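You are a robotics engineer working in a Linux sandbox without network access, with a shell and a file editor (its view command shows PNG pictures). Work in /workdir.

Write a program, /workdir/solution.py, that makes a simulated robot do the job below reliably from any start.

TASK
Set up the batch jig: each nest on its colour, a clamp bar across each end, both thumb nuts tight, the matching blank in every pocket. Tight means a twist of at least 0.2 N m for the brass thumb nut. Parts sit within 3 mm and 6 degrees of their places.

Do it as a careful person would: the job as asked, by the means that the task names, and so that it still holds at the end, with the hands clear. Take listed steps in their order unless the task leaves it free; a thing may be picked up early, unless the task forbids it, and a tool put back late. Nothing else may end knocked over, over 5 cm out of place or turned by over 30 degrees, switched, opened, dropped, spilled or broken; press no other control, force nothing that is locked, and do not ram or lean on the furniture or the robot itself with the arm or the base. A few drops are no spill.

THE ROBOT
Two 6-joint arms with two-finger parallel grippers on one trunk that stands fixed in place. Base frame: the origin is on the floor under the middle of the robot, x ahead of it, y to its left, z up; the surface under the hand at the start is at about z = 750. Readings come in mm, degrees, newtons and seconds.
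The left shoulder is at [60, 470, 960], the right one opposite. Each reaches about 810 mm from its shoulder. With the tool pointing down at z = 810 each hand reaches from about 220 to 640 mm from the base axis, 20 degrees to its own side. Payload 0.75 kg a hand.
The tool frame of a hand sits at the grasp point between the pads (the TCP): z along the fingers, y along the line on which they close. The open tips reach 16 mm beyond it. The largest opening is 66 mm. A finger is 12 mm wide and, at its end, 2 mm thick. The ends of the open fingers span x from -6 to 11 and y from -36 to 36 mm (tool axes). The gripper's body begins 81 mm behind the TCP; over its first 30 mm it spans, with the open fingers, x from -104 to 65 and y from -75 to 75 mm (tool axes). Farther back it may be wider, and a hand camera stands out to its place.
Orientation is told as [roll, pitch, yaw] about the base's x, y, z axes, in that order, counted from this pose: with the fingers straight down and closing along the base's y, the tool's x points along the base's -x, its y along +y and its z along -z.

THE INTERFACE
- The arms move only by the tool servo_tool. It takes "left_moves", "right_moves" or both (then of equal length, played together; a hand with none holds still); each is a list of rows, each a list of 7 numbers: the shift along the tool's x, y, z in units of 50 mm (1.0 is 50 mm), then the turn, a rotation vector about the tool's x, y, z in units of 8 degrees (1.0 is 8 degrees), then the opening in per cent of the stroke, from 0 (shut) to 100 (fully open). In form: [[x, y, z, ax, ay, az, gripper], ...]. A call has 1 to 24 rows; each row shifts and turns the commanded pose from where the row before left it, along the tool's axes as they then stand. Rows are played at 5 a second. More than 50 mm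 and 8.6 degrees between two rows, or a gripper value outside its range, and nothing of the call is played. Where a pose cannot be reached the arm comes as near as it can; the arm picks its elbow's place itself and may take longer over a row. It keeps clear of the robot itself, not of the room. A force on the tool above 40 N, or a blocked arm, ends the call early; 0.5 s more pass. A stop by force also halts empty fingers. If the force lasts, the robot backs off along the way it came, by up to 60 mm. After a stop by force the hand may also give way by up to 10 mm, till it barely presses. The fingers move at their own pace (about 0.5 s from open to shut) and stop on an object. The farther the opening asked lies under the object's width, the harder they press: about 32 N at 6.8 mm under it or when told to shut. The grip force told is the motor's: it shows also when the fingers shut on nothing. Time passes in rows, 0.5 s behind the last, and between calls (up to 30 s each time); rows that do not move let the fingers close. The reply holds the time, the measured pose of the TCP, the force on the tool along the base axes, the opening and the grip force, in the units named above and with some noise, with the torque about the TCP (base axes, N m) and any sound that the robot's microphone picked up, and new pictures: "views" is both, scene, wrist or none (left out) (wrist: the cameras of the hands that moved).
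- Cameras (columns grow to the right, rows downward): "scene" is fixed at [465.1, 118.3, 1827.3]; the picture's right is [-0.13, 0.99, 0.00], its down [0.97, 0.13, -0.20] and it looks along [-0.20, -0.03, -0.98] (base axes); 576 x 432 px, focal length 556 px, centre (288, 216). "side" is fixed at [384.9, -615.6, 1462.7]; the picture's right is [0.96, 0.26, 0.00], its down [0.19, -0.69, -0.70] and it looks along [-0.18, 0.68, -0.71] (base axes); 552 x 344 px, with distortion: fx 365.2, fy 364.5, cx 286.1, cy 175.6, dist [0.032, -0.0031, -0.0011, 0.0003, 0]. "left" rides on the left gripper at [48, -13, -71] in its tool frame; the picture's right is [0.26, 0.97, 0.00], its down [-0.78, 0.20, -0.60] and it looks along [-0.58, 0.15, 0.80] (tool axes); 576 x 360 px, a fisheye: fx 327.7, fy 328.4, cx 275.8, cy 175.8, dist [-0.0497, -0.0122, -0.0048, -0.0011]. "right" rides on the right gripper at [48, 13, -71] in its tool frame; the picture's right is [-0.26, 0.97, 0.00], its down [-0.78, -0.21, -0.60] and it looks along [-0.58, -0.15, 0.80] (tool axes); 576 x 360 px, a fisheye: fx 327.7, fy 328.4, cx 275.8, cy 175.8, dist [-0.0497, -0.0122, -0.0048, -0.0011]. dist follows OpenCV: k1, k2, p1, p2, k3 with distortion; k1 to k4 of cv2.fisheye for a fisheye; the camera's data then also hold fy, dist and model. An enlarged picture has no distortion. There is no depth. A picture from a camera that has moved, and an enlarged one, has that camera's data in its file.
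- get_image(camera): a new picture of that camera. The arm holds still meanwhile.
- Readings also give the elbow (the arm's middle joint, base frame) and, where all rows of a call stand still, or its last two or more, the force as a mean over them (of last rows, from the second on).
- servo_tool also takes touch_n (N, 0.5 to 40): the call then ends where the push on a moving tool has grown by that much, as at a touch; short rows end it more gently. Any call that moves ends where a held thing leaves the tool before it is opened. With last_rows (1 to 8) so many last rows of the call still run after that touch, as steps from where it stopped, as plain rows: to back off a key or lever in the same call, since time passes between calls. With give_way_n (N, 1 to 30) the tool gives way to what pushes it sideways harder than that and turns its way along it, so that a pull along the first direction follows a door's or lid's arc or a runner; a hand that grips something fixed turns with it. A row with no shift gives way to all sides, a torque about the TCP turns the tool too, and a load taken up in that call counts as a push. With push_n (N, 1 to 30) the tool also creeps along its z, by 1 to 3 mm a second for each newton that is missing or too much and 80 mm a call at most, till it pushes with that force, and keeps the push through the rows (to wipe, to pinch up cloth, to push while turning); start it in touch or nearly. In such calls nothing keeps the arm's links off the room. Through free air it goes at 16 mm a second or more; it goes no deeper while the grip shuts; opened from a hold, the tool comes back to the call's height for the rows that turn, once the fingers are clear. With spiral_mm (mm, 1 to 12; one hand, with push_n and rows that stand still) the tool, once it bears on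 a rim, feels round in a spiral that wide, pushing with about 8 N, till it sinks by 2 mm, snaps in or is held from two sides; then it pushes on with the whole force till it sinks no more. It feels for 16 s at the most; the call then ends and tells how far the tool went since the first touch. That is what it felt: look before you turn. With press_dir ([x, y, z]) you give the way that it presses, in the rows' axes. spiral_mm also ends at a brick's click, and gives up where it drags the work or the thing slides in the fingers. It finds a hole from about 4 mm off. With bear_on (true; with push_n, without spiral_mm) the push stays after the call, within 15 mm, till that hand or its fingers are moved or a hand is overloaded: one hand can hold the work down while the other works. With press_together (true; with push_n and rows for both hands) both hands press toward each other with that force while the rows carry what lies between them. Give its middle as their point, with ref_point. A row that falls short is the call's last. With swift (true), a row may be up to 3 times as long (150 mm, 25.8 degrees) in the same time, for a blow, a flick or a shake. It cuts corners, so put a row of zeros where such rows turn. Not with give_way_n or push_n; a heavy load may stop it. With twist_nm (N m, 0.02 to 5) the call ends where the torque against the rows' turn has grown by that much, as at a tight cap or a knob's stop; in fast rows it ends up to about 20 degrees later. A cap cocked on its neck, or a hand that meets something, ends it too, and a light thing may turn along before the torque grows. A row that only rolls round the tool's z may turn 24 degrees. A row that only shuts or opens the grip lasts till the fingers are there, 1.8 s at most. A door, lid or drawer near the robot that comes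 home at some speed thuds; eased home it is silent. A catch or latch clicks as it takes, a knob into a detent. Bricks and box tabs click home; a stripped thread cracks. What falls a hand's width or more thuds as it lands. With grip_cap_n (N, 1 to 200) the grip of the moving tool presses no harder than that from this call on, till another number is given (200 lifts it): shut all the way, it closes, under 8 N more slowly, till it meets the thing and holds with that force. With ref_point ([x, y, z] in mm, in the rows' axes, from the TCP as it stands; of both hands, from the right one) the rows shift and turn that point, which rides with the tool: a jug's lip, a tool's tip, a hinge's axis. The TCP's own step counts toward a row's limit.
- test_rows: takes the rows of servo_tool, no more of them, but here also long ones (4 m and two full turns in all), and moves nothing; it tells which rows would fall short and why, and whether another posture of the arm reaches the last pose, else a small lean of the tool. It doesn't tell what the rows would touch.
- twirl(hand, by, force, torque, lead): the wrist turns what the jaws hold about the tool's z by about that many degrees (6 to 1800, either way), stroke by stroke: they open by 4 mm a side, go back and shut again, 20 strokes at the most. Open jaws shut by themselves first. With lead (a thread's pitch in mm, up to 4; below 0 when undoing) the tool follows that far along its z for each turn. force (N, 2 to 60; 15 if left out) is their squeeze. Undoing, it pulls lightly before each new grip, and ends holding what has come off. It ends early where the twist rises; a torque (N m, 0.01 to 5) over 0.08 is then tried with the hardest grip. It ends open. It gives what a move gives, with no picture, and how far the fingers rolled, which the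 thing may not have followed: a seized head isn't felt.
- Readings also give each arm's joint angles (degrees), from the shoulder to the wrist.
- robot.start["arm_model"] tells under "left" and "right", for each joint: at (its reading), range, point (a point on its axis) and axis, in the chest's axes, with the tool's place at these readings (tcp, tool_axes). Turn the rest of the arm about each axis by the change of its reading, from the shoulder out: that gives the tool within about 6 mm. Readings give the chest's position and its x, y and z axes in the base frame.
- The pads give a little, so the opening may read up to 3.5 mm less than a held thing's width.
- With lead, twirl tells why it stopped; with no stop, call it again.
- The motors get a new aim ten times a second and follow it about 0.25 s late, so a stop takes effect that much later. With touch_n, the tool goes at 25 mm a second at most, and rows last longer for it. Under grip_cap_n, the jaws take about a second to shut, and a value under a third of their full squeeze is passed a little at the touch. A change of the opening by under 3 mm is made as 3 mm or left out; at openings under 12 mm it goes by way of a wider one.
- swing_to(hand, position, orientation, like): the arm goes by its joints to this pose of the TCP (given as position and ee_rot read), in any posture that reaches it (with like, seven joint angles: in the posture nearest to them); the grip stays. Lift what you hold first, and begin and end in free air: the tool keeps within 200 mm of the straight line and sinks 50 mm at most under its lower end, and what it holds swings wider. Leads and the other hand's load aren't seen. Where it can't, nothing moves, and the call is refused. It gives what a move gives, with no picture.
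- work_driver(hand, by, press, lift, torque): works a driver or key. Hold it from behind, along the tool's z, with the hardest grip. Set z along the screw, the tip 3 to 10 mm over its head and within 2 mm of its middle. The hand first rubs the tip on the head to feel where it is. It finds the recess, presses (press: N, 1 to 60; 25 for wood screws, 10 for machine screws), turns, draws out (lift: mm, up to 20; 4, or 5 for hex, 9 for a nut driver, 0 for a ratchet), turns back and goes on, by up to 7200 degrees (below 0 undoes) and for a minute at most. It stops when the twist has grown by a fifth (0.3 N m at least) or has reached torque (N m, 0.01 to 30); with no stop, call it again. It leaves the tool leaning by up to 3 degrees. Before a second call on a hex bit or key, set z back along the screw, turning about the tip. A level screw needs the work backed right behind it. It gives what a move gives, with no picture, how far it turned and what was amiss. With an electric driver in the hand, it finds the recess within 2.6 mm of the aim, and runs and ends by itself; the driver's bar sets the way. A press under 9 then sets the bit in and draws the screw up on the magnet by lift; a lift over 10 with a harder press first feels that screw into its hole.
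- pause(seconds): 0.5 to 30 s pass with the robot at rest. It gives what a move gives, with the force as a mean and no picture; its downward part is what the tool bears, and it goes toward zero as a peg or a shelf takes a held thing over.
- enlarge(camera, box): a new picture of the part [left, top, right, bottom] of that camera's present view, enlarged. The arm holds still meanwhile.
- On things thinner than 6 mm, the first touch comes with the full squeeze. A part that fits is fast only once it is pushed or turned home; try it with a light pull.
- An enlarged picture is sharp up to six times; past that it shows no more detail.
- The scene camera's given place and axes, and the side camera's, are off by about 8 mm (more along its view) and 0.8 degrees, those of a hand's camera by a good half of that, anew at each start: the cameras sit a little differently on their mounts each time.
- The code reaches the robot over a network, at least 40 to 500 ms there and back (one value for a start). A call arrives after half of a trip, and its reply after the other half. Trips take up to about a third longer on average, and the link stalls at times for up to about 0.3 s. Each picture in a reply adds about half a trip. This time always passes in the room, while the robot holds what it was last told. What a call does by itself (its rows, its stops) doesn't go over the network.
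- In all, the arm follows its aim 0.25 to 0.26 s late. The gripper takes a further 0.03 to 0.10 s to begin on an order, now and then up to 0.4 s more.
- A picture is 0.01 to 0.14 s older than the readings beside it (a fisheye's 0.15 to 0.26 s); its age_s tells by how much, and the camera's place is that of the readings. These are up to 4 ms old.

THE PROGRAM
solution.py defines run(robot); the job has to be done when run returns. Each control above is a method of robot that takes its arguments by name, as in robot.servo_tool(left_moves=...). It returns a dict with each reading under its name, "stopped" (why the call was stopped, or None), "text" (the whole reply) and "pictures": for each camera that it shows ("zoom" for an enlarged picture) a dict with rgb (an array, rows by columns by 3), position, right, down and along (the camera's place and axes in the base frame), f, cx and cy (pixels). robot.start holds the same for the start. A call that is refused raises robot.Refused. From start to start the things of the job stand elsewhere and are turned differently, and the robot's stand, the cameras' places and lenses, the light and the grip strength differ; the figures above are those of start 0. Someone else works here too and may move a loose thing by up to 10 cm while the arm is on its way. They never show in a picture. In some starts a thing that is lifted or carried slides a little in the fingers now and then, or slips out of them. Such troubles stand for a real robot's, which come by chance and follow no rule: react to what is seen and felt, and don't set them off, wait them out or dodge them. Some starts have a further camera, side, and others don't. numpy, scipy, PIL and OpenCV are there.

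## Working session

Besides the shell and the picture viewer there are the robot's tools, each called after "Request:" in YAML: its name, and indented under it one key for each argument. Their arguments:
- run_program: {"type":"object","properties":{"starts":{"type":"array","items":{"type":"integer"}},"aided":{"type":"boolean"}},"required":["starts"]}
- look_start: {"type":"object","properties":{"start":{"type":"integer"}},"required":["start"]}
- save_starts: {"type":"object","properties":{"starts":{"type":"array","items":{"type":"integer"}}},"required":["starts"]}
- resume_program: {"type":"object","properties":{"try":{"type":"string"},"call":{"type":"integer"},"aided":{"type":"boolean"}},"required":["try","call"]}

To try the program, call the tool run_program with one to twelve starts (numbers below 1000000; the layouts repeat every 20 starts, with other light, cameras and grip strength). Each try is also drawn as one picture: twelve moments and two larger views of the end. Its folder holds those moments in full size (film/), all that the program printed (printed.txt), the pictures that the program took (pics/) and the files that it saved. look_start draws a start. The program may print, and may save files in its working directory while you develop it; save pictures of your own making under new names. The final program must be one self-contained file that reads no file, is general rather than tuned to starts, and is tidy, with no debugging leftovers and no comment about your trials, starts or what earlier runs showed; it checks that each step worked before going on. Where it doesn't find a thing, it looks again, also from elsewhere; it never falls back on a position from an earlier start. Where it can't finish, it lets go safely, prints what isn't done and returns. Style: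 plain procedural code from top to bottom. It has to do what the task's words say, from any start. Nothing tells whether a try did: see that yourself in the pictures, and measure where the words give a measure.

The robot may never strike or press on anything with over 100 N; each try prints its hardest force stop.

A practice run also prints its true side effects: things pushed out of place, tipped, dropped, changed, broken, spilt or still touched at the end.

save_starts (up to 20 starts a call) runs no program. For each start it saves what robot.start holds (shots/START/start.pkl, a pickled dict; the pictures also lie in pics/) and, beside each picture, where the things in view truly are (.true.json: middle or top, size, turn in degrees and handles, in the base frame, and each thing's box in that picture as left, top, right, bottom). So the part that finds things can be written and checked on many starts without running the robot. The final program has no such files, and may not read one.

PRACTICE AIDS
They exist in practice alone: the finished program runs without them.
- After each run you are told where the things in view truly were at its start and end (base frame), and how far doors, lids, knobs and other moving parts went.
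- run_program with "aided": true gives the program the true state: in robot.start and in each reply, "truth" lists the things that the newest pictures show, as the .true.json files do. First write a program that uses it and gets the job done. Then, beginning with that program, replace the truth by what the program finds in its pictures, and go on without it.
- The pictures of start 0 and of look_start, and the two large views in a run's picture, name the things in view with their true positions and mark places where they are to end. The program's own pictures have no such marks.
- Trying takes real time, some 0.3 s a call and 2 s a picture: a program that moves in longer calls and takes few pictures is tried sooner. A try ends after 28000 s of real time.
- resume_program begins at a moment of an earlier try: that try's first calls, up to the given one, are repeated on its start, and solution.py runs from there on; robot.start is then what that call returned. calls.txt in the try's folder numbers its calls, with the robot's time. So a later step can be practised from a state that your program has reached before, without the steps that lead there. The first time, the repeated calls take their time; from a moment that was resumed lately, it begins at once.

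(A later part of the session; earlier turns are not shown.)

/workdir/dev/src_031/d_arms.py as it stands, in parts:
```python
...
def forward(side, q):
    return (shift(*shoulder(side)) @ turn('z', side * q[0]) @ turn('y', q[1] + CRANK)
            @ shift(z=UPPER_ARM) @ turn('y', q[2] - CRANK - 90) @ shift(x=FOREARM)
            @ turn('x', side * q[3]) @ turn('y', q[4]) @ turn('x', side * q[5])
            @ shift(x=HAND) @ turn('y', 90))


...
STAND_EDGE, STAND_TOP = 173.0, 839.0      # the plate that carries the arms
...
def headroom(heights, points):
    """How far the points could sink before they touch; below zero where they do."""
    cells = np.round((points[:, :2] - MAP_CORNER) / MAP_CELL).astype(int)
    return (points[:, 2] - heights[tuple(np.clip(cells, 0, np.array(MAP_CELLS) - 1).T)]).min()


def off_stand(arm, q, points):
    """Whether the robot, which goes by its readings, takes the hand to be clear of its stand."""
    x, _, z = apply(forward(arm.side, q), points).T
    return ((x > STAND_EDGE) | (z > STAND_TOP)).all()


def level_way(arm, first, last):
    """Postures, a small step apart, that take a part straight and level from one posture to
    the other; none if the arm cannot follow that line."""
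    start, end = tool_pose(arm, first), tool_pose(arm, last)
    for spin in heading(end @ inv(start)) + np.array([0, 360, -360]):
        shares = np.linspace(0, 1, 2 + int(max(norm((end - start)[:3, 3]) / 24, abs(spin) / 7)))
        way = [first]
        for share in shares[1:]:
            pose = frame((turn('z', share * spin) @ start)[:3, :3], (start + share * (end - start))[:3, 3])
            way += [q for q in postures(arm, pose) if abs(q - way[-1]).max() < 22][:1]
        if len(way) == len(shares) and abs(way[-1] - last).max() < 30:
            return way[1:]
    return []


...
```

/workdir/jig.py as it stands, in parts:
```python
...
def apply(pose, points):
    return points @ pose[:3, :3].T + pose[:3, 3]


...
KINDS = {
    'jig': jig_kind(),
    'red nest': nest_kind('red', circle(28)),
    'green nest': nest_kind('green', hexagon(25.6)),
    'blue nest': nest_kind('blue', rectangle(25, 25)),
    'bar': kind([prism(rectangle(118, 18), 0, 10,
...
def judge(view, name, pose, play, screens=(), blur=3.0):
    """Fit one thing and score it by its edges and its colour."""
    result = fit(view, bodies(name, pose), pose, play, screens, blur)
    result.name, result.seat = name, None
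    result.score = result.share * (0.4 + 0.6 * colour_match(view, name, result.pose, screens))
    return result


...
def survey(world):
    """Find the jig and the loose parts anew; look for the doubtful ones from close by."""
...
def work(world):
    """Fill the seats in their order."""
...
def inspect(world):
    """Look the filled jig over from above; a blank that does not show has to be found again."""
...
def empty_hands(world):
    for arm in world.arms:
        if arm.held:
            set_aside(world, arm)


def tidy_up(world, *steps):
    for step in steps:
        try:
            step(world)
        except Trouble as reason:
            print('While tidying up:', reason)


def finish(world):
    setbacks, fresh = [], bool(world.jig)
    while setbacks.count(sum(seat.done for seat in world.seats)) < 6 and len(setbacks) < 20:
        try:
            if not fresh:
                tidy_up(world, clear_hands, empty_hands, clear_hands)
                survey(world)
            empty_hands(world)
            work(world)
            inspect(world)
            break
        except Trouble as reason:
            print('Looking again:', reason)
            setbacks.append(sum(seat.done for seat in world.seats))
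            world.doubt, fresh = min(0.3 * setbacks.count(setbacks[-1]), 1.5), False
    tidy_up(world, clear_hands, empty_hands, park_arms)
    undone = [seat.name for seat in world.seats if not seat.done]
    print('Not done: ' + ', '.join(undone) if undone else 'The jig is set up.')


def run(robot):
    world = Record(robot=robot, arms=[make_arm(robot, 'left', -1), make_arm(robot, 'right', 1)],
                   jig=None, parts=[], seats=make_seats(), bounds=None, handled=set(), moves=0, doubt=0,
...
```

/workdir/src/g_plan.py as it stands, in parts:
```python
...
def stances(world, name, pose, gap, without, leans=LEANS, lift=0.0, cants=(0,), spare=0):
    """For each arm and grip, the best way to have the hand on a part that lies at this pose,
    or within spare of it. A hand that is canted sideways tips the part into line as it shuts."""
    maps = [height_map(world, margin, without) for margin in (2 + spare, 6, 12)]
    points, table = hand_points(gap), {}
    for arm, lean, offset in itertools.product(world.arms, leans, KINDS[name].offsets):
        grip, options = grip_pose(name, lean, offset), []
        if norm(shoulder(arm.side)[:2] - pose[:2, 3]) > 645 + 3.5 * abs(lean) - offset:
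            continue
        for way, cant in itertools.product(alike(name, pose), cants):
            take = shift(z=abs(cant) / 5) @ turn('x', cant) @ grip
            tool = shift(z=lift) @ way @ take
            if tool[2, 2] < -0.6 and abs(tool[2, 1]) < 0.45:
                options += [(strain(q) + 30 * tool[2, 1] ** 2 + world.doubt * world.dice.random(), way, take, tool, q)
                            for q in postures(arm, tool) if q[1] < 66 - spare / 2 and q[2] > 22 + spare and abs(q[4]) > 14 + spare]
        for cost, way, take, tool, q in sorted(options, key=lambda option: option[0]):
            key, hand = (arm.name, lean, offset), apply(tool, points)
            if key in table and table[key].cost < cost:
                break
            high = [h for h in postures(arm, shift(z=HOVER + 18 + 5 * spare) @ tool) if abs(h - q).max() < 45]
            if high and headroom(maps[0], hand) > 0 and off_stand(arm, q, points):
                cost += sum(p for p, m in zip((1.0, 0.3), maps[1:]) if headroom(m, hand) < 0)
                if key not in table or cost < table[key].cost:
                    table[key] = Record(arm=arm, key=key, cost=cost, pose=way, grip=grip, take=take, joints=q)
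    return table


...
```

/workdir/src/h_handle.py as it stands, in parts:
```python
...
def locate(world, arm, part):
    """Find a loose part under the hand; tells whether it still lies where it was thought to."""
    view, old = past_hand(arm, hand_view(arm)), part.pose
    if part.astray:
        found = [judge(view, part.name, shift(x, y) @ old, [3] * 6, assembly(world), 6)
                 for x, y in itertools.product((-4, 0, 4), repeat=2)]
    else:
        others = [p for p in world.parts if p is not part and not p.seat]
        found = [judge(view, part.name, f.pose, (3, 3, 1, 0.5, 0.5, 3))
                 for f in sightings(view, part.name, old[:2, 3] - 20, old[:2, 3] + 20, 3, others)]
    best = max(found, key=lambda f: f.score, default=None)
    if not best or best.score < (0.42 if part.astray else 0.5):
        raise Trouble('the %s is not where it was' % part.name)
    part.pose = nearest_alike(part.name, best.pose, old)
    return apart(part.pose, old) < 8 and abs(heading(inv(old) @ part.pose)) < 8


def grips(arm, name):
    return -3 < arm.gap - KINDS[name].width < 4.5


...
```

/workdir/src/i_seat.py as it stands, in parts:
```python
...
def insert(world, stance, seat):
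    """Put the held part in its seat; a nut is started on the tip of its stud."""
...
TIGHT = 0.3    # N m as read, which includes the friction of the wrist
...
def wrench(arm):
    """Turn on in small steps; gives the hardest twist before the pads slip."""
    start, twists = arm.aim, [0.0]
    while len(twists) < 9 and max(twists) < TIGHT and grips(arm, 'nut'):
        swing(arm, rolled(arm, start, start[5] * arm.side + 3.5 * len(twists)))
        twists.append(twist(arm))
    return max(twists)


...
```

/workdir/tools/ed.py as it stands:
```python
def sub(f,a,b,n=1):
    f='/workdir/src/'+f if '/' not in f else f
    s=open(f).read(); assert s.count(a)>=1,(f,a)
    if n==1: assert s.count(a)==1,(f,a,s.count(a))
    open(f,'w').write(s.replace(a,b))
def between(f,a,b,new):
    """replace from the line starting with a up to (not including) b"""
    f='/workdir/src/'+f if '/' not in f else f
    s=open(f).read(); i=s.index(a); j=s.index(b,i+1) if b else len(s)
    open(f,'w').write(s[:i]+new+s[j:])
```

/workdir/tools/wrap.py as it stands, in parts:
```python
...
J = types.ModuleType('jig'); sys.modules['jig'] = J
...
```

```bash
cd /workdir; cat src/e_calibrate.py src/f_survey.py; cat tools/wrap.py tools/ed.py tools/build.py tools/endstate.py; cat resume.txt
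```

```text
# ---------------------------------------------------------------- calibration

def viewpoint(arm, spot, yaw, lean, height):
    """The pose of the tool from which its camera, that high over the spot, sees it just
    beyond the finger tips."""
    pose = turn('z', yaw) @ turn('y', -lean) @ DOWN
    camera = pose @ arm.drawn_mount
    sight = camera[:3, :3] @ [0, -0.25, 1]
    return shift(*(spot + sight * height / sight[2] - camera[:3, 3])) @ pose


def viewing_postures(world, arm, spot, count, heights=(190, 250)):
    """Postures that show the spot, as unlike each other as they can be."""
    ground, points, found = height_map(world, 40), hand_points(66), []
    for yaw, lean, height in itertools.product(range(0, 360, 20), range(-30, 36, 13), heights):
        pose = viewpoint(arm, spot, yaw, lean, height)
        if headroom(ground, apply(pose, points)) > 55:
            found += [(abs(lean) + height / 10, q) for q in postures(arm, pose)
                      if q[1] > -25 and 28 < q[2] < 140 and abs(q[3]) < 70 and q[4] > 15
                      and world.dice.random() >= min(world.doubt, 0.5)]
    found = [q for _, q in sorted(found, key=lambda entry: entry[0])]
    chosen = found[:1]
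    while len(chosen) < min(count, len(found)):
        chosen.append(max(found, key=lambda q: min(norm((q - c) * [3, 1, 1, 1, 1, 0.5]) for c in chosen)))
    return sorted(chosen, key=lambda q: q[5])


def fit_mount(arm, views):
    """Where the camera sits, from the open fingers: their edges alone are in all the pictures."""
    view = Record(**dict(vars(views[0]), rgb=np.mean([v.rgb for v in views], 0), pose=arm.drawn_mount))
    model = fingers(np.eye(4), 66)
    points, ways = np.hsplit(np.array([np.r_[p, w] for p, w, _, _ in zip(
        *visible_edges(view, model[::2], model[1::2])) if p[2] > -28]), 2)
    along = project(view, points + 0.05 * ways) - project(view, points)
    doubled = 2 * np.arctan2(along[:, 1], along[:, 0])
    field = cv2.GaussianBlur(np.mean([edge_field(v.rgb) for v in views], 0), (0, 0), 2)
    shifts = np.mgrid[-14:15, -14:15, -22:23:2].reshape(3, -1).T @ arm.drawn_mount[:3, :3].T
    edges = sample(Record(rgb=field), project(view, shifts[:, None] + points))
    pose = shift(*shifts[np.argmax((edges * np.c_[np.cos(doubled), np.sin(doubled)]).sum((1, 2)))])
    for blur in (3, 2):
        model = fingers(pose, 66)
        seen = fit(view, model[::2], pose, (2, 2, 2, 0.2, 0.2, 0.2), model[1::2], blur)
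        pose = seen.pose
    if seen.share < 0.45:
        raise Trouble('the %s camera does not show its fingers' % arm.name)
    arm.mount = inv(pose) @ arm.drawn_mount


def adjust_arm(arm, jig, sights):
    """Find the joints' offsets and the base's place that explain (joints, jig as seen, spread)."""
    floor = np.diag([0.5, 0.5, 0.5, 0.15, 0.15, 0.15]) ** 2
    scales = [np.linalg.cholesky(inv(spread + floor)).T for _, _, spread in sights]

    def misses(x):
        arm.offsets, arm.base = x[:6], x[6:]
        found = [scale @ to_six(inv(jig) @ tool_pose(arm, q) @ arm.mount @ seen)
                 for (q, seen, _), scale in zip(sights, scales)]
        return np.concatenate(found + [x / [1.2, 1.2, 1.5, 3, 3, 3, 15, 15, 4]])

    best = least_squares(misses, np.r_[arm.offsets, arm.base], loss='soft_l1', f_scale=1.5)
    return norm(misses(best.x)[:-9].reshape(-1, 6), axis=1)


def past_hand(arm, view):
    """A hand picture without the fingers and what they hold."""
    tool = view.pose @ inv(arm.mount)
    return blank_out(view, fingers(tool, arm.gap) + (bodies(arm.held.name, tool @ arm.hold) if arm.held else []))


def assembly(world, without=None):
    """The jig with all that is seated on it."""
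    return [body for thing in [world.jig] + [p for p in world.parts if p.seat and p is not without]
            for body in bodies(thing.name, thing.pose)]


def find_jig(world, view, reach):
    """The jig in a hand picture; reach: how far it may be off."""
    pose = world.jig.pose
    starts, play, blur = [level(pose, TABLE)], (3, 3, 2, 0.6, 0.6, 1.5), 6
    if reach > 5:
        starts = sweep(view, 'jig', shift(z=TABLE), pose[:2, 3] - reach, pose[:2, 3] + reach,
                       heading(pose) + np.arange(-12, 13, 2), 3, 4)
        play, blur = (15, 15, 12, 4, 4, 4), 12
    found = [fit(view, [(s @ inv(pose) @ p, b) for p, b in assembly(world)], s, play, blur=blur) for s in starts]
    return max(found, key=lambda f: f.share * colour_match(view, 'jig', f.pose))


def calibrate(world, arm):
    """Look at the jig from several postures and learn how the readings differ from the truth."""
    park_arms(world, but=arm)
    set_gap(arm, 70)
    shots = []
    for q in viewing_postures(world, arm, world.jig.pose[:3, 3], 8):
        travel(world, arm, q, 45)
        shots.append((arm.joints, hand_view(arm)))
    learn_arm(world, arm, shots)


def learn_arm(world, arm, shots):
    arm.offsets, arm.base = np.zeros(6), np.zeros(3)
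    fit_mount(arm, [view for _, view in shots])
    for reach in (50, 12, 0):
        sights = []
        for q, view in shots:
            view.pose = tool_pose(arm, q) @ arm.mount
            seen = find_jig(world, past_hand(arm, view), reach)
            if seen.share > 0.55 and seen.count > 150:
                sights.append((q, inv(view.pose) @ seen.pose, seen.spread))
        misses = adjust_arm(arm, world.jig.pose, sights) if sights else np.zeros(0)
    if (misses < 6).sum() < max(3, len(shots) / 2):
        raise Trouble('the %s hand camera does not find the jig' % arm.name)
    arm.calibrated = True


# ---------------------------------------------------------------- finding the things

SURE = 0.62     # the score from which a sighting needs no second look


def make_seats():
    """Every place on the jig, in the order of the job; entry: how high its way in begins."""
    seats = [(0 if y else 1, colour + ' nest', shift(0, y, PLATE), STUD - PLATE - 3 * bool(y))
             for colour, y in ROWS.items()]
    for x in (-PIN, PIN):
        seats += [(2, 'bar', shift(x, 0, PLATE + 10) @ turn('z', 90), STUD - PLATE - 10),
                  (3, 'nut', shift(x, 0, PLATE + 20), STUD - PLATE - 20)]
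    seats += [(4, name, shift(x, ROWS[colour], PLATE), 10) for name, colour in BLANKS.items() for x in POCKETS]
    return [Record(stage=stage, name=name, pose=pose, entry=entry, part=None, done=False)
            for stage, name, pose, entry in sorted(seats, key=lambda seat: seat[0])]


def scene_view(robot):
    """The fixed camera's picture, with the table pieced together from enlargements."""
    whole = robot.get_image(camera='scene')['pictures']['scene']
    size = np.array(whole['rgb'].shape[1::-1])
    table = layer(np.array(list(itertools.product(range(170, 700, 10), range(-650, 651, 10)))), TABLE)
    pixels = project(make_view(whole), table)
    low, high, tile = np.maximum(pixels.min(0), 0), np.minimum(pixels.max(0), size), size / 3
    rgb = cv2.resize(whole['rgb'], None, fx=3, fy=3, interpolation=cv2.INTER_CUBIC)
    for corner in itertools.product(*(np.linspace(a, b - t, int(np.ceil((b - a) / t)))
                                      for a, b, t in zip(low, high, tile))):
        if ((pixels > corner) & (pixels < corner + tile)).all(1).sum() > 20:
            box = np.r_[corner, corner + tile].tolist()
            zoom = robot.enlarge(camera='scene', box=box)['pictures']['zoom']
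            k = 3 * whole['f'] / zoom['f']
            offset = [3 * whole[c] - 0.5 - k * (zoom[c] - 0.5) for c in ('cx', 'cy')]
            cv2.warpAffine(zoom['rgb'], np.c_[k * np.eye(2), offset], rgb.shape[1::-1], rgb,
                           borderMode=cv2.BORDER_TRANSPARENT)
    return make_view(dict(whole, rgb=rgb, fy=3 * whole['f'], **{c: 3 * whole[c] for c in ('f', 'cx', 'cy')}))


def move_jig(world, pose):
    for thing in [p for p in world.parts if p.seat]:
        thing.pose = pose @ inv(world.jig.pose) @ thing.pose
    world.jig.pose = pose


def survey_jig(world, view):
    if not any(part.seat for part in world.parts):
        best = sightings(view, 'jig', (200, -400), (700, 400), 4)[0]
        if best.score < 0.4:
            raise Trouble('the jig is not in sight')
        world.jig = Record(name='jig', pose=level(best.pose, TABLE))
        return
    old = world.jig.pose
    starts = sweep(view, 'jig', shift(z=TABLE), old[:2, 3] - 120, old[:2, 3] + 120,
                   heading(old) + np.arange(-45, 46, 2.5), 2, 8)
    best = max((fit(view, [(s @ inv(old) @ p, b) for p, b in assembly(world)], s, (5, 5, 0.5, 0.2, 0.2, 3))
                for s in [level(old, TABLE)] + starts), key=lambda f: f.share)
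    move_jig(world, level(best.pose, TABLE))


def table_sightings(world, view, wanted, low, high, count=40):
    """Sightings of parts that stand on the table; the long ones are found first."""
    long = [name for name in wanted if KINDS[name].symmetry == 180]
    found = [f for name in sorted(set(long)) for f in sightings(view, name, low, high, 5, [world.jig])]
    taken = [world.jig] + choose(found, long, 0.5)
    return found + [f for name in sorted(set(wanted) - set(long))
                    for f in sightings(view, name, low, high, count, taken)]


def seat_sighting(view, seat, pose, screens):
    """A part in or over its seat, which is at this pose; lie is its pose in the seat's frame."""
    best = max((judge(view, seat.name, pose @ shift(z=z), (1, 1, 1.5, 1, 1, 1.5), screens)
                for z in np.linspace(0, seat.entry, 3)), key=lambda f: f.score)
    best.lie = inv(pose) @ best.pose
    high = {'nut': seat.entry + 4}.get(seat.name, 6.5 if seat.name in BLANKS else 3)
    if -5 < best.lie[2, 3] < high and norm(best.lie[:2, 3]) < 2.7 and tilt(best.lie) < 5.5:
        best.seat = seat
    return best


def stray_sightings(world, view, name, low, high, taken):
    """Sightings of a part that may have fallen: any way up, on the table, on the jig or in a seat."""
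    screens = assembly(world)
    found = [f for z, rest in itertools.product((0, 14, 26, 38), KINDS[name].rests)
             for f in sightings(view, name, low, high, 3, taken, shift(z=TABLE + z) @ rest, [5] * 6, screens)]
    exact, wide = height_map(world, 0), height_map(world, 20)
    found = [f for f in found for corners in [apply(f.pose, KINDS[name].solids[0].corners)]
             if headroom(exact, corners) > -11 and headroom(wide, corners) < 15]
    for seat in world.seats:
        pose = world.jig.pose @ seat.pose
        if seat.name == name and not seat.part and (low < pose[:2, 3]).all() and (pose[:2, 3] < high).all():
            found.append(seat_sighting(view, seat, pose, screens))
            found[-1].score += 0.03
    return found


def look_closer(world, spot, missing, taken):
    """What a hand's camera sees round a spot on the table. It sees better than the fixed one."""
    for arm in sorted(world.arms, key=lambda arm: norm(shoulder(arm.side) - spot)):
        for q in viewing_postures(world, arm, spot, 1):
            park_arms(world, but=arm)
            if not arm.held:
                set_gap(arm, 70)
            travel(world, arm, q, 45)
            view = past_hand(arm, hand_view(arm))
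            low, high = spot[:2] - 90, np.minimum(spot[:2] + 90, [far_edge(world) + 25, np.inf])
            found = table_sightings(world, view, missing, low, high, 10)
            for name in sorted(set(missing) & world.handled):
                found += stray_sightings(world, view, name, low, high, taken)
            for f in found:
                f.score += 0.1
            return found
    return []


def take_seat(world, part, seat):
    part.pose = world.jig.pose @ seat.pose @ shift(z=seat.entry if seat.name == 'nut' else 0)
    part.seat, seat.part, seat.done = seat, part, seat.name != 'nut'


def list_parts(world, known, chosen):
    """Make the chosen sightings the loose parts, and stretch the job's bounds round them."""
    world.parts = list(known)
    for f in chosen:
        astray = tilt(f.pose) > 7 or f.pose[2, 3] > TABLE + 7
        world.parts.append(Record(name=f.name, pose=f.pose if astray else level(f.pose, TABLE),
                                  seat=None, astray=astray))
    if not world.handled:
        sure = [world.jig] + [f for f in chosen if f.score > SURE]
        corners = outline_points([body for thing in sure for body in bodies(thing.name, thing.pose)])
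        world.bounds = corners[:, :2].min(0) + 3, corners[:, :2].max(0) - 3


def spots_to_search(world, traces, doubtful):
    """Where a part was last, where one may have been seen, and then all of the job's ground."""
    (_, right), (_, left) = world.bounds
    grid = [np.array([far_edge(world) - back, y, TABLE])
            for y in np.arange(right - 30, left + 90, 120) for back in (50, 175)]
    start = (traces + [world.jig.pose[:3, 3]])[0]
    return [s for s in traces + doubtful + sorted(grid, key=lambda s: norm(s - start))
            if right - 160 < s[1] < left + 160]


def survey(world):
    """Find the jig and the loose parts anew; look for the doubtful ones from close by."""
    park_arms(world)
    view = scene_view(world.robot)
    survey_jig(world, view)
    wanted, held = [seat.name for seat in world.seats if not seat.part], [a.held for a in world.arms if a.held]
    for part in held:
        wanted.remove(part.name)
        part.pose = shift(z=TABLE)
    known = [part for part in world.parts if part.seat] + held
    before = [part for part in world.parts if not any(part is other for other in known)]
    found = table_sightings(world, view, wanted, np.array([170, -650]), np.array([far_edge(world) + 25, 650]))
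    list_parts(world, known, choose(found, wanted, 0.3))
    for arm in world.arms:
        if not arm.calibrated:
            calibrate(world, arm)
    looked = []
    while len(sure := choose(found, wanted, SURE)) < len(wanted):
        missing = [name for name in wanted if wanted.count(name) > [f.name for f in sure].count(name)]
        traces = [np.r_[p.pose[:2, 3], TABLE] for p in before if p.name in missing
                  and not any(f.name == p.name and apart(f.pose, p.pose) < 15 for f in sure)]
        doubtful = [f.pose[:3, 3] for f in choose(found, wanted, 0.3) if f.score <= SURE and tilt(f.pose) < 7]
        spot = next((s for s in spots_to_search(world, traces, doubtful)
                     if all(norm((s - t)[:2]) > 45 for t in looked)), None)
        if spot is None:
            break
        looked.append(spot)
        list_parts(world, known, sure)
        found = [f for f in found if f.score > SURE or norm((f.pose[:3, 3] - spot)[:2]) > 45]
        found += look_closer(world, spot, missing, [world.jig] + world.parts)
    chosen = choose(found, wanted, 0.52)
    list_parts(world, known, chosen)
    for f, part in zip(chosen, world.parts[len(known):]):
        if f.seat:
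            take_seat(world, part, f.seat)


"""Development wrapper: runs jig.py with logging."""
import sys, os, pickle, time, traceback, types, copy, json
import numpy as np, cv2
np.set_printoptions(precision=2, suppress=True, linewidth=200)
SRC = open('/workdir/jig.py').read()
J = types.ModuleType('jig'); sys.modules['jig'] = J
exec(compile(SRC, 'jig.py', 'exec'), J.__dict__)
NAMES={'jig plate':'jig','red nest':'red nest','green nest':'green nest','blue nest':'blue nest','clamp bar':'bar','brass thumb nut':'nut','brass seal':'seal','copper hexagon':'hexagon','aluminium cube':'cube'}
S = types.SimpleNamespace(n=0, last=None, world=None, truth=[], depth=0, calls=[], quiet=0, fits=[])
OUT = open('log.txt', 'w')
def log(*a, show=False):
    t = '%4d %6.1f %s%s' % (S.n, S.last.get('clock', 0), '  ' * S.depth, ' '.join(str(x) for x in a))
    OUT.write(t + '\n'); OUT.flush()
    if show: print(t)
class Proxy:
    def __init__(s, robot): s._r = robot; s.start = robot.start; s.Refused = robot.Refused
    def __getattr__(s, name):
        f = getattr(s._r, name)
        def call(**k):
            t0 = time.time()
            try: r = f(**k)
            except s.Refused as e:
                log('REFUSED', name, {a: np.round(b, 1).tolist() if isinstance(b, list) else b for a, b in k.items()}, str(e)[:200]); raise
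            S.n += 1; S.last = dict(S.last, **r); r['real'] = time.time() - t0
            if r.get('pictures') and 'truth' in r: S.truth = r['truth']
            S.calls.append((S.n, name, k, {a: b for a, b in r.items() if a != 'pictures'}))
            if r.get('stopped'): log('STOPPED', name, r['stopped'][:160])
            for line in r.get('text', '').split('\n'):
                if 'sound' in line.lower() or 'heard' in line.lower(): log('SOUND', line[:200])
            return r
        return call
def snapshot(world):
    robots = world.robot; world.robot = None
    for a in world.arms: a.robot = None
    data = pickle.dumps(world)
    world.robot = robots
    for a in world.arms: a.robot = robots
    return data
def true_near(name, pose):
    c = [t for t in S.truth if NAMES.get(t['name']) == name]
    if not c: return ''
    t = min(c, key=lambda t: np.hypot(*(np.array(t['centre'][:2]) - pose[:2, 3])))
    return 'true %s z%s yaw %s tilt %s' % (t['centre'][:2], t['foot_top_z'][0], t['yaw'], t['tilt'])
def P(pose): return '%s h%.1f t%.1f' % (pose[:3, 3].round(1), J.heading(pose), J.tilt(pose))
def hook(name, before=None, after=None):
    if not hasattr(J, name): return
    f = getattr(J, name)
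    def g(*a, **k):
        n0, t0 = S.n, time.process_time()
        if before:
            m = before(*a, **k)
            if m: log(name, m)
        S.depth += 1
        try: r = f(*a, **k)
        except J.Trouble as e:
            if not getattr(e, 'told', 0): e.told = 1; log('TROUBLE in', name, ':', e)
            raise
        finally: S.depth -= 1
        if after:
            m = after(r, *a, **k)
            if m: log(name, '->', m, '(%d calls %.1fs)' % (S.n - n0, time.process_time() - t0) if S.n - n0 > 8 or time.process_time() - t0 > 1.5 else '')
        return r
    setattr(J, name, g)
os.makedirs('views', exist_ok=True); os.makedirs('ck', exist_ok=True)
def save_view(r, arm=None, *a, **k):
    if S.world is None: return
    if isinstance(arm, Proxy): arm = None
    pic = S.last['pictures']; pic = dict(pic[list(pic)[0]] if len(pic) == 1 or not hasattr(arm, 'name') else pic[arm.name])
    if not hasattr(arm, 'name'): pic = dict(rgb=np.clip(r.rgb, 0, 255).astype(np.uint8), scene=dict(vars(r), rgb=None, clear=None))
    pic['rgb'] = cv2.imencode('.png', pic['rgb'])[1]
    pickle.dump(dict(pic=pic, arm=getattr(arm, 'name', None), world=snapshot(S.world), truth=S.truth, pose=r.pose), open('views/%04d.pkl' % S.n, 'wb'))
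def checkpoint(world, *a, **k):
    S.world = world
    open('ck/%04d.pkl' % S.n, 'wb').write(snapshot(world))
    return ' '
def lean_of(st): return '%s%s q %s' % (st.key, ' cant' if abs(st.take - st.grip).max() > .01 else '', st.joints.round())
def install():
    hook('hand_view', after=save_view); hook('scene_view', after=save_view)
    hook('survey', checkpoint, lambda r, w: 'jig %s %s\n' % (P(w.jig.pose), true_near('jig', w.jig.pose)) + '\n'.join('      %s %s' % (p.name, P(p.pose)) for p in w.parts if not p.seat))
    hook('calibrate', after=lambda r, w, a: '%s off %s base %s mount %s' % (a.name, a.offsets, a.base, J.to_six(np.linalg.inv(a.drawn_mount) @ a.mount)))
    hook('adjust_arm', after=lambda r, *a: str(r))
    hook('look_closer', after=lambda r, w, s, *a: '%s %s' % (s, ['%s %.2f %s' % (f.name, f.score, f.pose[:2, 3].round()) for f in r if f.score > .5]))
    hook('plan', checkpoint, lambda r, *a: '%s %s cost %.2f | %s' % (r.part.name, 'SEAT %s' % r.seat.pose[:2, 3] if r.seat else 'STAGE %s' % P(r.move.end.pose), r.cost, lean_of(r.move.end)))
    hook('pick', lambda w, p, st: '%s %s %s' % (p.name, P(st.pose), lean_of(st)), lambda r, w, p, st: '%s gap %.1f' % (r, st.arm.gap))
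    hook('locate', after=lambda r, w, a, p, *x: '%s %s %s' % (r, P(p.pose), true_near(p.name, p.pose)))
    hook('approach', after=lambda r, a, pose, *x, **k: 'miss %s' % J.to_six(np.linalg.inv(pose) @ J.tool_pose(a)))
    def lo(a, pose): S.xy = J.tool_pose(a)[:2, 3]
    hook('lower', lo, lambda r, a, pose: 'short %.2f drift %s F %s' % (r, J.tool_pose(a)[:2, 3] - S.xy, S.last[a.name + '_wrist_force']))
    def mh(w, a, v, *x): S.hold = a.hold; S.taken = a.taken; S.fits = []
    hook('measure_hold', mh, lambda r, w, a, v, *x: 'change %s share %s gap %.1f %s' % (J.to_six(np.linalg.inv(S.hold) @ a.hold), ('%.2f' % S.fits[0] if S.fits else 'HIDDEN') + (' SLID %.2f' % max(S.fits) if S.taken is not a.taken else ''), a.gap, true_near(a.held.name, J.tool_pose(a) @ a.hold)))
    J.print = lambda *a: log('PRINT', *a)
    f0 = J.fit
    def fit(*a, **k):
        S.fit = f0(*a, **k); S.fits.append(S.fit.share); return S.fit
    J.fit = fit
    hook('find_jig', after=lambda r, w, v, reach, *x: 'reach %s share %.2f n %d moved %s' % (reach, r.share, r.count, J.to_six(np.linalg.inv(w.jig.pose) @ r.pose)) if all(a.calibrated for a in w.arms) else '')
    hook('sideways', after=lambda r, a, tool: '%.2f %s' % (r, J.to_six(np.linalg.inv(tool @ a.hold) @ J.tool_pose(a) @ a.hold)))
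    hook('seat_sighting', after=lambda r, v, seat, pose, *x: '%s score %.2f share %.2f lie %s %s %s' % (seat.name, r.score, r.share, J.to_six(r.lie), 'IN' if r.seat else 'OUT', true_near(seat.name, pose)))
    hook('insert', lambda *a: ' ', lambda r, *a: 'done'); hook('put_down', lambda *a: ' ', lambda r, *a: 'done')
    hook('tighten', checkpoint, lambda r, *a: 'done'); hook('inspect', checkpoint); hook('set_aside', lambda *a: ' ')
    hook('free_rolls', after=lambda r, w, st, n: '%s %s' % (r, lean_of(st)))
    def st(a): return 'q5 %.0f M %.2f at %s gap %.1f F %s' % (a.joints[5], -a.moment @ J.tool_pose(a)[:3, 2], J.tool_pose(a)[:3, 3].round(1), a.gap, S.last[a.name + '_wrist_force'])
    hook('take_nut', after=lambda r, a, goal, roll: st(a) + ' off %s' % (J.tool_pose(a) - J.tool_pose(a, goal))[:3, 3])
    hook('play_rows', after=lambda r, a, rows, **k: st(a) + ' ' + str(k) + ' ' + S.last['text'][:0] if k else '')
    hook('feel_for_pocket', after=lambda r, a, tool: 'moved %s' % (r - tool)[:3, 3])
    hook('twist_home', after=lambda r, a: S.last['text'][:160].replace('\n', ' '))
    hook('push_in', after=lambda r, a, seat, tool: '%s z %.1f' % (r, J.tool_pose(a)[2, 3] - tool[2, 3]))
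    hook('glide', after=lambda r, a, way: '%d rows, off %s gap %.1f' % (len(way), (a.joints - way[-1]).round(1), a.gap))
    def tv(w, a, q, *x): S.glided = S.n; S.q0 = a.joints; S.ng = sum(c[1] == 'servo_tool' for c in S.calls)
    hook('travel', tv, lambda r, w, a, q, *x: 'NO GLIDE %s %s -> %s' % (a.held.name, S.q0.round(), q.round()) if a.held and S.ng == sum(c[1] == 'servo_tool' for c in S.calls) else '')
    hook('wrench', after=lambda r, a: '%.2f' % r)
    hook('swing', after=lambda r, a, q: st(a) if sys._getframe(2).f_code.co_name in ('wrench', 'insert') else '')
def run(robot):
    open('jig_copy.txt', 'w').write(SRC)
    S.last = robot.start; S.truth = robot.start.get('truth', []); install(); t0 = time.time(); p = Proxy(robot)
    try:
        if robot.start['clock'] > 1:
            path = open('/workdir/resume.txt').read().strip(); S.n = int(os.path.basename(path)[:4])
            w = pickle.load(open(path, 'rb')); w.robot = p; S.world = w
            for a in w.arms: a.robot = p
            J.resume(w) if hasattr(J, 'resume') else J.finish(w) if hasattr(J, 'finish') else J.work(w)
        else: J.run(p)
    except Exception:
        log(traceback.format_exc()[-1500:]); print('CRASH', traceback.format_exc()[-150:])
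    finally:
        w = S.world
        log('END done %s/16 real %.0fs cpu %.0fs' % (sum(s.done for s in w.seats) if w else 0, time.time() - t0, time.process_time()), show=True)
        pickle.dump(S.calls, open('calls.pkl', 'wb'))
def sub(f,a,b,n=1):
    f='/workdir/src/'+f if '/' not in f else f
    s=open(f).read(); assert s.count(a)>=1,(f,a)
    if n==1: assert s.count(a)==1,(f,a,s.count(a))
    open(f,'w').write(s.replace(a,b))
def between(f,a,b,new):
    """replace from the line starting with a up to (not including) b"""
    f='/workdir/src/'+f if '/' not in f else f
    s=open(f).read(); i=s.index(a); j=s.index(b,i+1) if b else len(s)
    open(f,'w').write(s[:i]+new+s[j:])
import glob
src=''.join(open(f).read() for f in sorted(glob.glob('/workdir/src/[a-z]_*.py'))).rstrip()+'\n'
open('/workdir/jig.py','w').write(src)
from dv import *
# last true state of every part against its seat
for run in sys.argv[1:]:
    C=pickle.load(open(rundir(run)+'/calls.pkl','rb')); seats=make_seats(); last={}; jig=None
    for n,name,k,r in C:
        for t in r.get('truth',[]) or []:
            nm=NAMES.get(t['name'])
            if nm=='jig': jig=shift(*t['centre'][:2],750)@turn('z',t['yaw'])
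            elif nm and jig is not None and n>len(C)-12:
                s=min((s for s in seats if s.name==nm),key=lambda s:norm((jig@s.pose)[:2,3]-t['centre'][:2]))
                p=jig@s.pose; last[id(s)]=(nm,round(norm(p[:2,3]-t['centre'][:2]),1),t['centre'][2]-p[2,3]-KINDS[nm].height/2,t['tilt'])
    print(run,len(last),'max xy',max(v[1] for v in last.values()),[v for v in last.values() if v[3]>1 or abs(v[2])>0.6])
/workdir/runs/023_start7/ck/0163.pkl
```

```bash
cd /workdir; ls runs | tail -40; ls dev; cat dev/e19.py; cat tools/dv.py | head -60; cat tools/an19.py
```

```text
023_start7
024_start7
025_start11
025_start12
025_start4
025_start7
026_start0
026_start1
026_start10
026_start2
026_start3
026_start4
026_start6
026_start7
026_start8
026_start9
027_start14
028_start14
029_start11
029_start12
029_start13
029_start14
029_start15
029_start16
029_start17
029_start18
029_start19
029_start5
030_start13
030_start18
031_start13
031_start18
031_start2
031_start5
032_start11
032_start12
032_start14
032_start16
032_start17
032_start5
__pycache__
cal7.py
e1.py
e10.py
e11.py
e12.py
e13.py
e14.py
e15.py
e16.py
e17.py
e18.py
e19.py
e2.py
e3.py
e4.py
e5.py
e6.py
e7.py
e8.py
e9.py
jig_031.py
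kin.py
src_026
src_031
src_before_031
vis0.py
import sys; sys.path.insert(0,'/workdir/tools')
import wrap; from wrap import J, log, S, true_near
import numpy as np
from jig import *
def tz(arm):
    arm.robot.get_image(camera=arm.name); return true_near('seal',tool_pose(arm)@arm.hold)
th=J.twist_home
def twist_home(arm):
    log('BEFORE',tz(arm),tool_pose(arm)[:3,3]); th(arm); log('AFTER',tz(arm),tool_pose(arm)[:3,3])
J.twist_home=twist_home
def work0(world,w=J.work):
    for s in world.seats:
        if s.name not in('red nest','seal'): s.done=True
    w(world)
J.work=work0; J.inspect=lambda w:None
run=wrap.run
import sys,glob,pickle,json,time; sys.path.insert(0,'/workdir'); sys.path.insert(0,'/workdir/tools')
exec(open('/workdir/tools/build.py').read())
import jig as J
from jig import *
from PIL import Image
np.set_printoptions(precision=2,suppress=True,linewidth=200)
NAMES={'jig plate':'jig','red nest':'red nest','green nest':'green nest','blue nest':'blue nest','clamp bar':'bar','brass thumb nut':'nut','brass seal':'seal','copper hexagon':'hexagon','aluminium cube':'cube'}
def true_things(L):
    return [(NAMES[t['name']],shift(*t['centre'][:2],t['foot_top_z'][0])@turn('z',t['yaw'])) for t in L if t['name'] in NAMES]
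def stitched(o):
    d=o['scene']['pictures']['scene']; big=dict(d); H,W=d['rgb'].shape[:2]
    rgb=cv2.resize(d['rgb'],None,fx=3,fy=3,interpolation=cv2.INTER_CUBIC)
    for t in o['tiles']:
        k=3*d['f']/t['f']
        A=np.array([[k,0,3*d['cx']-.5-k*(t['cx']-.5)],[0,k,3*d['cy']-.5-k*(t['cy']-.5)]])
        cv2.warpAffine(t['rgb'],A,(3*W,3*H),rgb,borderMode=cv2.BORDER_TRANSPARENT)
    big.update(rgb=rgb,f=3*d['f'],cx=3*d['cx'],cy=3*d['cy']); big.pop('fy',None)
    return make_view(big)
def load_survey(s):
    o=pickle.load(open(glob.glob(f'/workdir/runs/02[01]_start{s}/survey.pkl')[0],'rb'))
    return o,stitched(o),true_things(o['scene']['truth'])
def draw(view,items,scale=2,screens=(),box=None):
    im=cv2.resize(np.clip(view.rgb,0,255).astype(np.uint8),None,fx=scale,fy=scale,interpolation=cv2.INTER_CUBIC)
    for model,col in items:
        P,*_=visible_edges(view,model,list(screens))
        for u in (project(view,P)+.5)*scale-.5: cv2.circle(im,(int(u[0]*16),int(u[1]*16)),12,col,-1,cv2.LINE_AA,4)
    if box is not None: im=im[int(box[1]*scale):int(box[3]*scale),int(box[0]*scale):int(box[2]*scale)]
    return im
def sheet(ims,cols,out='/workdir/view/a.png'):
    h=max(i.shape[0] for i in ims); w=max(i.shape[1] for i in ims); M=np.zeros((h*((len(ims)+cols-1)//cols),w*cols,3),np.uint8)
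    for k,i in enumerate(ims): M[h*(k//cols):h*(k//cols)+i.shape[0],w*(k%cols):w*(k%cols)+i.shape[1]]=i
    Image.fromarray(M).save(out)
def label(im,t):
    im=np.ascontiguousarray(im); cv2.putText(im,t,(3,12),0,.42,(0,0,0),3); cv2.putText(im,t,(3,12),0,.42,(255,255,0),1); return im
def rundir(run):
    import os
    return f'/workdir/runs/{run}' if os.path.isdir(f'/workdir/runs/{run}') else glob.glob(f'/workdir/runs/{run}*')[0]
def load_view(run,n):
    d=pickle.load(open(rundir(run)+'/views/%04d.pkl'%n,'rb'))
    pic=dict(d['pic']); pic['rgb']=cv2.imdecode(pic['rgb'],1); w=pickle.loads(d['world'])
    if 'scene' in pic: v=Record(**dict(pic['scene'],rgb=pic['rgb'].astype(np.float32),clear=np.pad(np.ones(np.array(pic['rgb'].shape[:2])-6,np.uint8),3)))
    else: v=make_view(pic,d['pose'])
    arm=next((a for a in w.arms if a.name==d['arm']),None)
    return v,w,arm,d['truth']
def views_of(run): return sorted(int(f[-8:-4]) for f in glob.glob(rundir(run)+'/views/*.pkl'))
def boxof(v,model,m=25):
    u=project(v,outline_points(model)); lo=np.maximum(u.min(0)-m,0); hi=np.minimum(u.max(0)+m,v.rgb.shape[1::-1]); return [*lo,*hi]
from dv import *
W=pickle.load(open('/workdir/view/worlds.pkl','rb')); tot=0;N=0
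for s in range(100,120) if len(sys.argv)<2 else map(int,sys.argv[1:]):
    world=W[s]; world.handled=set()
    t0=time.time(); out=[]
    try:
      for n in range(40):
        left=[s_ for s_ in world.seats if not s_.part]
        if not left: break
        b=plan(world,[s_ for s_ in left if s_.stage==left[0].stage]); m=b.move
        lean=m.start.key[1]; out.append('%s%s%s%d/%d%s:%.1f'%(b.part.name[:1] if 'nest' not in b.part.name else b.part.name[0].upper(),'>' if b.seat else '~',m.start.arm.name[0].upper(),lean,-m.start.key[2],'c' if abs(m.start.take-m.start.grip).max()>.01 else '',m.cost))
        b.part.pose=m.end.pose; tot+=m.cost; N+=1
        if b.seat: b.seat.part=b.part; b.part.seat=b.seat
    except Trouble as e: out.append('TROUBLE %s'%e)
    print(s,'%.0fs'%(time.time()-t0),len(out),' '.join(o for o in out if '~' in o or 'TRO' in o or 'c:' in o or len(sys.argv)==2 or float(o.split(':')[1])>1.5),flush=True)
print(tot,N)
```

```bash
cd /workdir; for r in 032_start5 032_start11 032_start12 032_start14 032_start16 032_start17; do python tools/endstate.py $r; done; grep -h -A3 "twist_home" runs/032_start5/log.txt runs/032_start11/log.txt | cut -c1-220 | head -60; cat dev/e18.py
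```

```text
032_start5 15 max xy 1.8 [('seal', np.float64(0.7), np.float64(1.0), 1)]
032_start11 15 max xy 1.4 [('seal', np.float64(0.0), np.float64(1.0), 4)]
032_start12 15 max xy 1.1 []
032_start14 15 max xy 1.4 [('seal', np.float64(1.0), np.float64(1.0), 1)]
032_start16 15 max xy 1.4 []
032_start17 15 max xy 1.2 []
1051 1512.2     twist_home -> clock: 1512.2 left_position: [178.5, 540.0, 1064.5] left_ee_rot: [0.5, -1.3, 29.8] left_wrist_force: [0.1, 1.2, 0.2] left_moment: [-0.01, 0.02, -0.05] left_fing 
1052 1513.3     lower -> short 0.76 drift [-0.05  0.06] F [-4.8, -5.5, 4.0] 
1052 1513.3   push_in -> True z -0.7 
1057 1518.4   find_jig -> reach 0 share 0.65 n 822 moved [ 0.22 -0.27 -1.57 -0.12 -0.13 -0.01] 
--
1093 1581.2     twist_home -> clock: 1581.2 left_position: [495.5, 32.9, 791.7] left_ee_rot: [0.6, -11.5, -48.2] left_wrist_force: [-6.2, 4.5, 11.3] left_moment: [0.25, 0.09, -0.28] left_fin 
1094 1582.4     lower -> short -0.13 drift [ 0.31 -0.26] F [-3.7, 3.4, 1.1] 
1094 1582.4   push_in -> True z -1.6 
1099 1587.3   find_jig -> reach 0 share 0.72 n 1531 moved [ 0.14  0.01 -0.24  0.05 -0.04 -0.03] 
--
1167 1680.0     twist_home -> clock: 1680.0 left_position: [498.4, 84.9, 790.5] left_ee_rot: [-0.9, -1.1, 13.2] left_wrist_force: [-6.0, 4.0, 15.0] left_moment: [0.26, 0.14, -0.41] left_fing 
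1168 1681.1     lower -> short 0.26 drift [-0.2  0.1] F [-4.8, 4.5, 2.2] 
1168 1681.1   push_in -> True z -1.2 
1173 1685.9   find_jig -> reach 0 share 0.73 n 1253 moved [ 0.33 -0.1  -0.09 -0.16 -0.17 -0.14] 
--
 887 1179.1     twist_home -> clock: 1179.1 left_position: [178.9, 539.3, 1064.2] left_ee_rot: [-0.1, -1.5, 29.6] left_wrist_force: [0.7, 0.9, 0.0] left_moment: [0.03, 0.01, -0.01] left_fing 
 888 1180.1     lower -> short 0.08 drift [-0.15  0.14] F [-2.1, -1.8, 2.1] 
 888 1180.1   push_in -> True z -1.4 
 893 1184.8   find_jig -> reach 0 share 0.71 n 1522 moved [-0.17  0.09 -0.36  0.02  0.1   0.11] 
--
1052 1369.3     twist_home -> clock: 1369.3 left_position: [449.4, 82.3, 789.9] left_ee_rot: [2.4, -4.1, -6.2] left_wrist_force: [-4.0, 4.8, 12.7] left_moment: [0.24, 0.12, -0.27] left_finge 
1053 1370.2     lower -> short 0.52 drift [-0.1  0.1] F [-2.8, 2.0, 2.5] 
1053 1370.2   push_in -> True z -1.0 
1058 1374.6   find_jig -> reach 0 share 0.69 n 1509 moved [-0.09 -0.15 -0.07  0.01  0.1   0.05] 
--
1142 1484.3     twist_home -> clock: 1484.3 left_position: [179.1, 539.7, 1063.8] left_ee_rot: [-0.1, -1.3, 30.3] left_wrist_force: [0.6, 0.1, -0.1] left_moment: [0.05, -0.01, 0.02] left_fin 
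1143 1485.4     lower -> short 0.49 drift [0.02 0.56] F [-2.4, -1.8, 0.7] 
1143 1485.4   push_in -> True z -1.0 
1148 1489.8   find_jig -> reach 0 share 0.66 n 1702 moved [-0.37  0.08 -0.76 -0.02  0.12  0.18] 
import sys; sys.path.insert(0,'/workdir/tools')
import wrap; from wrap import J, log, S, true_near
import numpy as np
from jig import *
ins0=J.insert; cnt=[0]
def tz(arm,pose):
    arm.robot.get_image(camera=arm.name); return true_near('seal',pose)
def insert(world,stance,seat):
    if seat.name!='seal': return ins0(world,stance,seat)
    arm,part=stance.arm,stance.arm.held; mode=cnt[0]%3; cnt[0]+=1
    J.travel(world,arm,raised(arm,stance.joints,HOVER+4))
    tool=J.line_up(world,arm,seat,stance.pose,shift()); home=tool@arm.hold
    for z in (6,2,-1.5): r=J.lower(arm,shift(z=z)@tool); log('z',z,tz(arm,home))
    if tool_pose(arm)[2,3]>tool[2,3]+6:
        tool=J.feel_for_pocket(arm,tool); log('spiral',tz(arm,home)); J.lower(arm,shift(z=-1.5)@tool); log(tz(arm,home))
    log('MODE',mode)
    if mode==0:
        for z in (-5,-9,-13,-17,-21): J.lower(arm,shift(z=z)@tool); log('press',z,tz(arm,home))
        J.lower(arm,tool)
    if mode==1:
        J.lower(arm,shift(z=-4)@tool)
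        for a in (10,-10,20,-20,0):
            J.lower(arm,shift(z=-4)@home@turn('z',a)@inv(arm.hold)); log('twist',a,tz(arm,home))
        J.lower(arm,tool)
    part.pose,arm.held=tool_pose(arm)@arm.hold,None
    J.set_gap(arm,arm.gap+7); log('opened',tz(arm,home)); J.rise(arm,HOVER); log('risen',tz(arm,home))
    if mode==2:
        J.set_gap(arm,0); top=shift(z=12)@tool
        J.approach(arm,shift(z=8)@top)
        for z in (2,-2,-6,-10,-14,-18,-22): J.lower(arm,shift(z=z)@top); log('top press',z,tz(arm,home))
        J.rise(arm,HOVER); log('risen',tz(arm,home))
    J.take_seat(world,part,seat)
J.insert=insert
def work0(world,w=J.work):
    for s in world.seats:
        if s.name not in('red nest','seal'): s.done=True
    w(world)
J.work=work0; J.inspect=lambda w:None
run=wrap.run
```

```bash
cd /workdir; cp -r src dev/src_032; cat > /tmp/edit.py <<'EOF'
import sys; sys.path.insert(0,'/workdir/tools')
from ed import *
sub('i_seat.py','''    """Turn on in small steps; gives the hardest twist before the pads slip."""
    start, twists = arm.aim, [0.0]
    while len(twists) < 9 and max(twists) < TIGHT and grips(arm, 'nut'):
''','''    """Turn on in small steps, till the twist is well over TIGHT or the pads slip; gives the hardest."""
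    start, twists = arm.aim, [0.0]
    while len(twists) < 12 and sum(t > TIGHT for t in twists) < 4 and max(twists) < 1.5 * TIGHT and grips(arm, 'nut'):
''')
between('d_arms.py','def off_stand','def level_way','''def off_stand(arm, q, points):
    """How far the robot, which goes by its readings, takes the hand to be from its stand."""
    x, _, z = apply(forward(arm.side, q), points).T
    return np.maximum(x - STAND_EDGE, z - STAND_TOP).min()


''')
sub('g_plan.py','''            if high and headroom(maps[0], hand) > 0 and off_stand(arm, q, points):
                cost += sum(p for p, m in zip((1.0, 0.3), maps[1:]) if headroom(m, hand) < 0)
''','''            if high and headroom(maps[0], hand) > 0 and (room := off_stand(arm, q, points)) > spare:
                cost += 1.5 * (room < 5) + sum(p for p, m in zip((1.0, 0.3), maps[1:]) if headroom(m, hand) < 0)
''')
sub('h_handle.py','''        found = [judge(view, part.name, f.pose, (3, 3, 1, 0.5, 0.5, 3))
''','''        rock = 0.5 if KINDS[part.name].symmetry == 180 else 0.15
        found = [judge(view, part.name, f.pose, (3, 3, 1, rock, rock, 3))
''')
EOF
python /tmp/edit.py; python tools/build.py; time python tools/an19.py 2>&1 | cut -c1-260
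```

```text
100 12s 22 b~R8/0:0.0 b~R8/0:0.0 n>R29/0:2.2 c>L23/0:1.9 c~R0/0:0.0 s~R0/0:0.0 c~R0/0:0.0 s~R-8/0:0.0
101 11s 20 b~R0/0:0.0 b~R0/0:0.0 h>L-29/0:2.5 h~R0/0:0.0 s>R23/0:1.7 s~R0/0:0.0
102 13s 23 b~R8/0:0.0 b~R8/0:0.0 n~R0/0:0.0 h~R16/0:0.3 h~R0/0:0.0 s>L23/0:2.5 c~R0/0:0.0 s~R0/0:0.0
103 13s 21 b~R16/0:0.2 b~R-16/0:0.2 n~R-8/0:0.0 h~R-8/0:0.0 c~R0/0:0.0
104 8s 18 b~R-8/0:0.0 n~R-8/0:0.0 h>R-29/0:2.3 c>R-23/0:1.9 h>R-16/0:2.1
105 15s 22 G>L-29/70:13.0 B>L-29/0:2.1 c~R0/0:0.0 b~R0/0:0.0 n~R-8/0:0.1 c>R40/0:8.2 h>L40/0:5.7 h~R0/0:0.0 h>L23/0:1.6 h~R0/0:0.0 h>L29/0:4.5 c>L-23/0:1.7 c~R0/0:0.0 s>R29/0:2.4
106 11s 23 b~R0/0:0.0 b>R-23/22:2.8 n~R0/0:0.0 h~R0/0:0.0 c~R29/0:0.6 h~R0/0:0.0 s>R23/0:1.7 c~R0/0:0.0 h~R0/0:0.0 s>R29/0:2.5
107 8s 19 b~R0/0:0.0 n>R35/0:2.7 h>L35/0:2.8 c>R-23/0:1.9 h~R-8/0:0.0 c~R-8/0:0.0
108 12s 23 b~R16/22:0.8 b~R16/22:0.6 n~R0/0:0.0 h>L35/0:2.9 h~R0/0:0.0 c~R0/0:0.0 c~R0/0:0.0 s~R16/0:0.1
109 18s 25 b~R0/0:0.0 b~L35/40:1.5 b~R8/22:0.3 b~L35/40:1.5 n>R29/0:1.8 n~R0/0:0.0 h~R0/0:0.0 s~R0/0:0.0 h~R0/0:0.0 s~R0/0:0.0
110 8s 18 b~R-16/22:0.4 n~R0/0:0.0 c>R-23/0:1.9 h>R-16/0:2.0
111 10s 22 G>L-29/0:2.1 b~R-23/22:0.5 n~R0/0:0.0 h>R23/0:2.5 c>R23/0:1.8 h~R0/0:0.0 h~R0/0:0.0 h>L16/0:1.6 c~R0/0:0.0 c~R0/0:0.0
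112 7s 17 b~R0/0:0.2 n>R8/0:1.9 s>R35/0:2.8 h>L23/0:1.7
113 11s 21 b~R-16/0:0.5 n~R-8/0:0.1 c>R23/0:1.8 h>L23/0:2.2 c~R0/0:0.0 h~R0/0:0.0 c~R0/0:0.3
114 11s 20 b~R0/0c:0.9 n~R-8/0:0.0 c>L8/0c:1.5 h~R0/0:0.0 c~R0/0:0.0
115 15s 22 b~R-16/22:0.5 b~R-16/22:0.5 n~R-16/0:0.2 h~R0/0:0.0 h~R0/0:0.0 s>L23/0:1.8 c~R0/0:0.0 s>L35/0:3.4
116 10s 19 b~R8/0:0.0 b~R8/22:0.6 n>R29/0:2.2 c~R0/0:0.0
117 6s 17 h~R-8/0:0.0
118 13s 22 b~R0/0:0.0 b~R0/0:0.0 h~R-8/0:0.0 h~R0/0:0.0 s>R23/0:1.6 c~R-8/0:0.0 s~R0/0:0.0
119 9s 17 G>L40/24:6.2 B>L-23/0:1.6 b~R23/40:3.1 n>R35/0:2.6 h>R35/0:4.2 h>R16/0:3.1 h>R23/0:4.1 c>R-16/0:1.8
282.2708310876483 411
real	3m41.132s
user	3m31.346s
sys	0m8.166s
```

```bash
cd /workdir; cat > /tmp/edit.py <<'EOF'
import sys; sys.path.insert(0,'/workdir/tools')
from ed import *
between('j_job.py','def finish','def run','''def finish(world):
    """Work through the job. After a setback the hands are freed and the table is looked over
    again, with more doubt and other choices each time that it comes at the same step."""
    setbacks = []
    while setbacks.count(sum(seat.done for seat in world.seats)) < 6 and len(setbacks) < 20:
        try:
            tidy_up(world, clear_hands, empty_hands, clear_hands)
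            survey(world)
            empty_hands(world)
            work(world)
            inspect(world)
            break
        except Trouble as reason:
            print('Looking again:', reason)
            setbacks.append(sum(seat.done for seat in world.seats))
            world.doubt = min(0.3 * setbacks.count(setbacks[-1]), 1.5)
    tidy_up(world, clear_hands, empty_hands, park_arms)
    undone = [seat.name for seat in world.seats if not seat.done]
    print('Not done: ' + ', '.join(undone) if undone else 'The jig is set up.')


''')
sub('/workdir/tools/wrap.py',"            J.resume(w) if hasattr(J, 'resume') else J.finish(w) if hasattr(J, 'finish') else J.work(w)\n",
"""            keep = J.tidy_up, J.survey
            def once(world): J.tidy_up, J.survey = keep
            if w.jig: J.tidy_up, J.survey = (lambda *a: None), once
            J.finish(w)
""")
EOF
python /tmp/edit.py; python tools/build.py; cp jig.py solution.py; awk 'length>120' solution.py | wc -l; python -m pyflakes solution.py 2>&1 | head
```

```text
2
python3.13: No module named pyflakes
```

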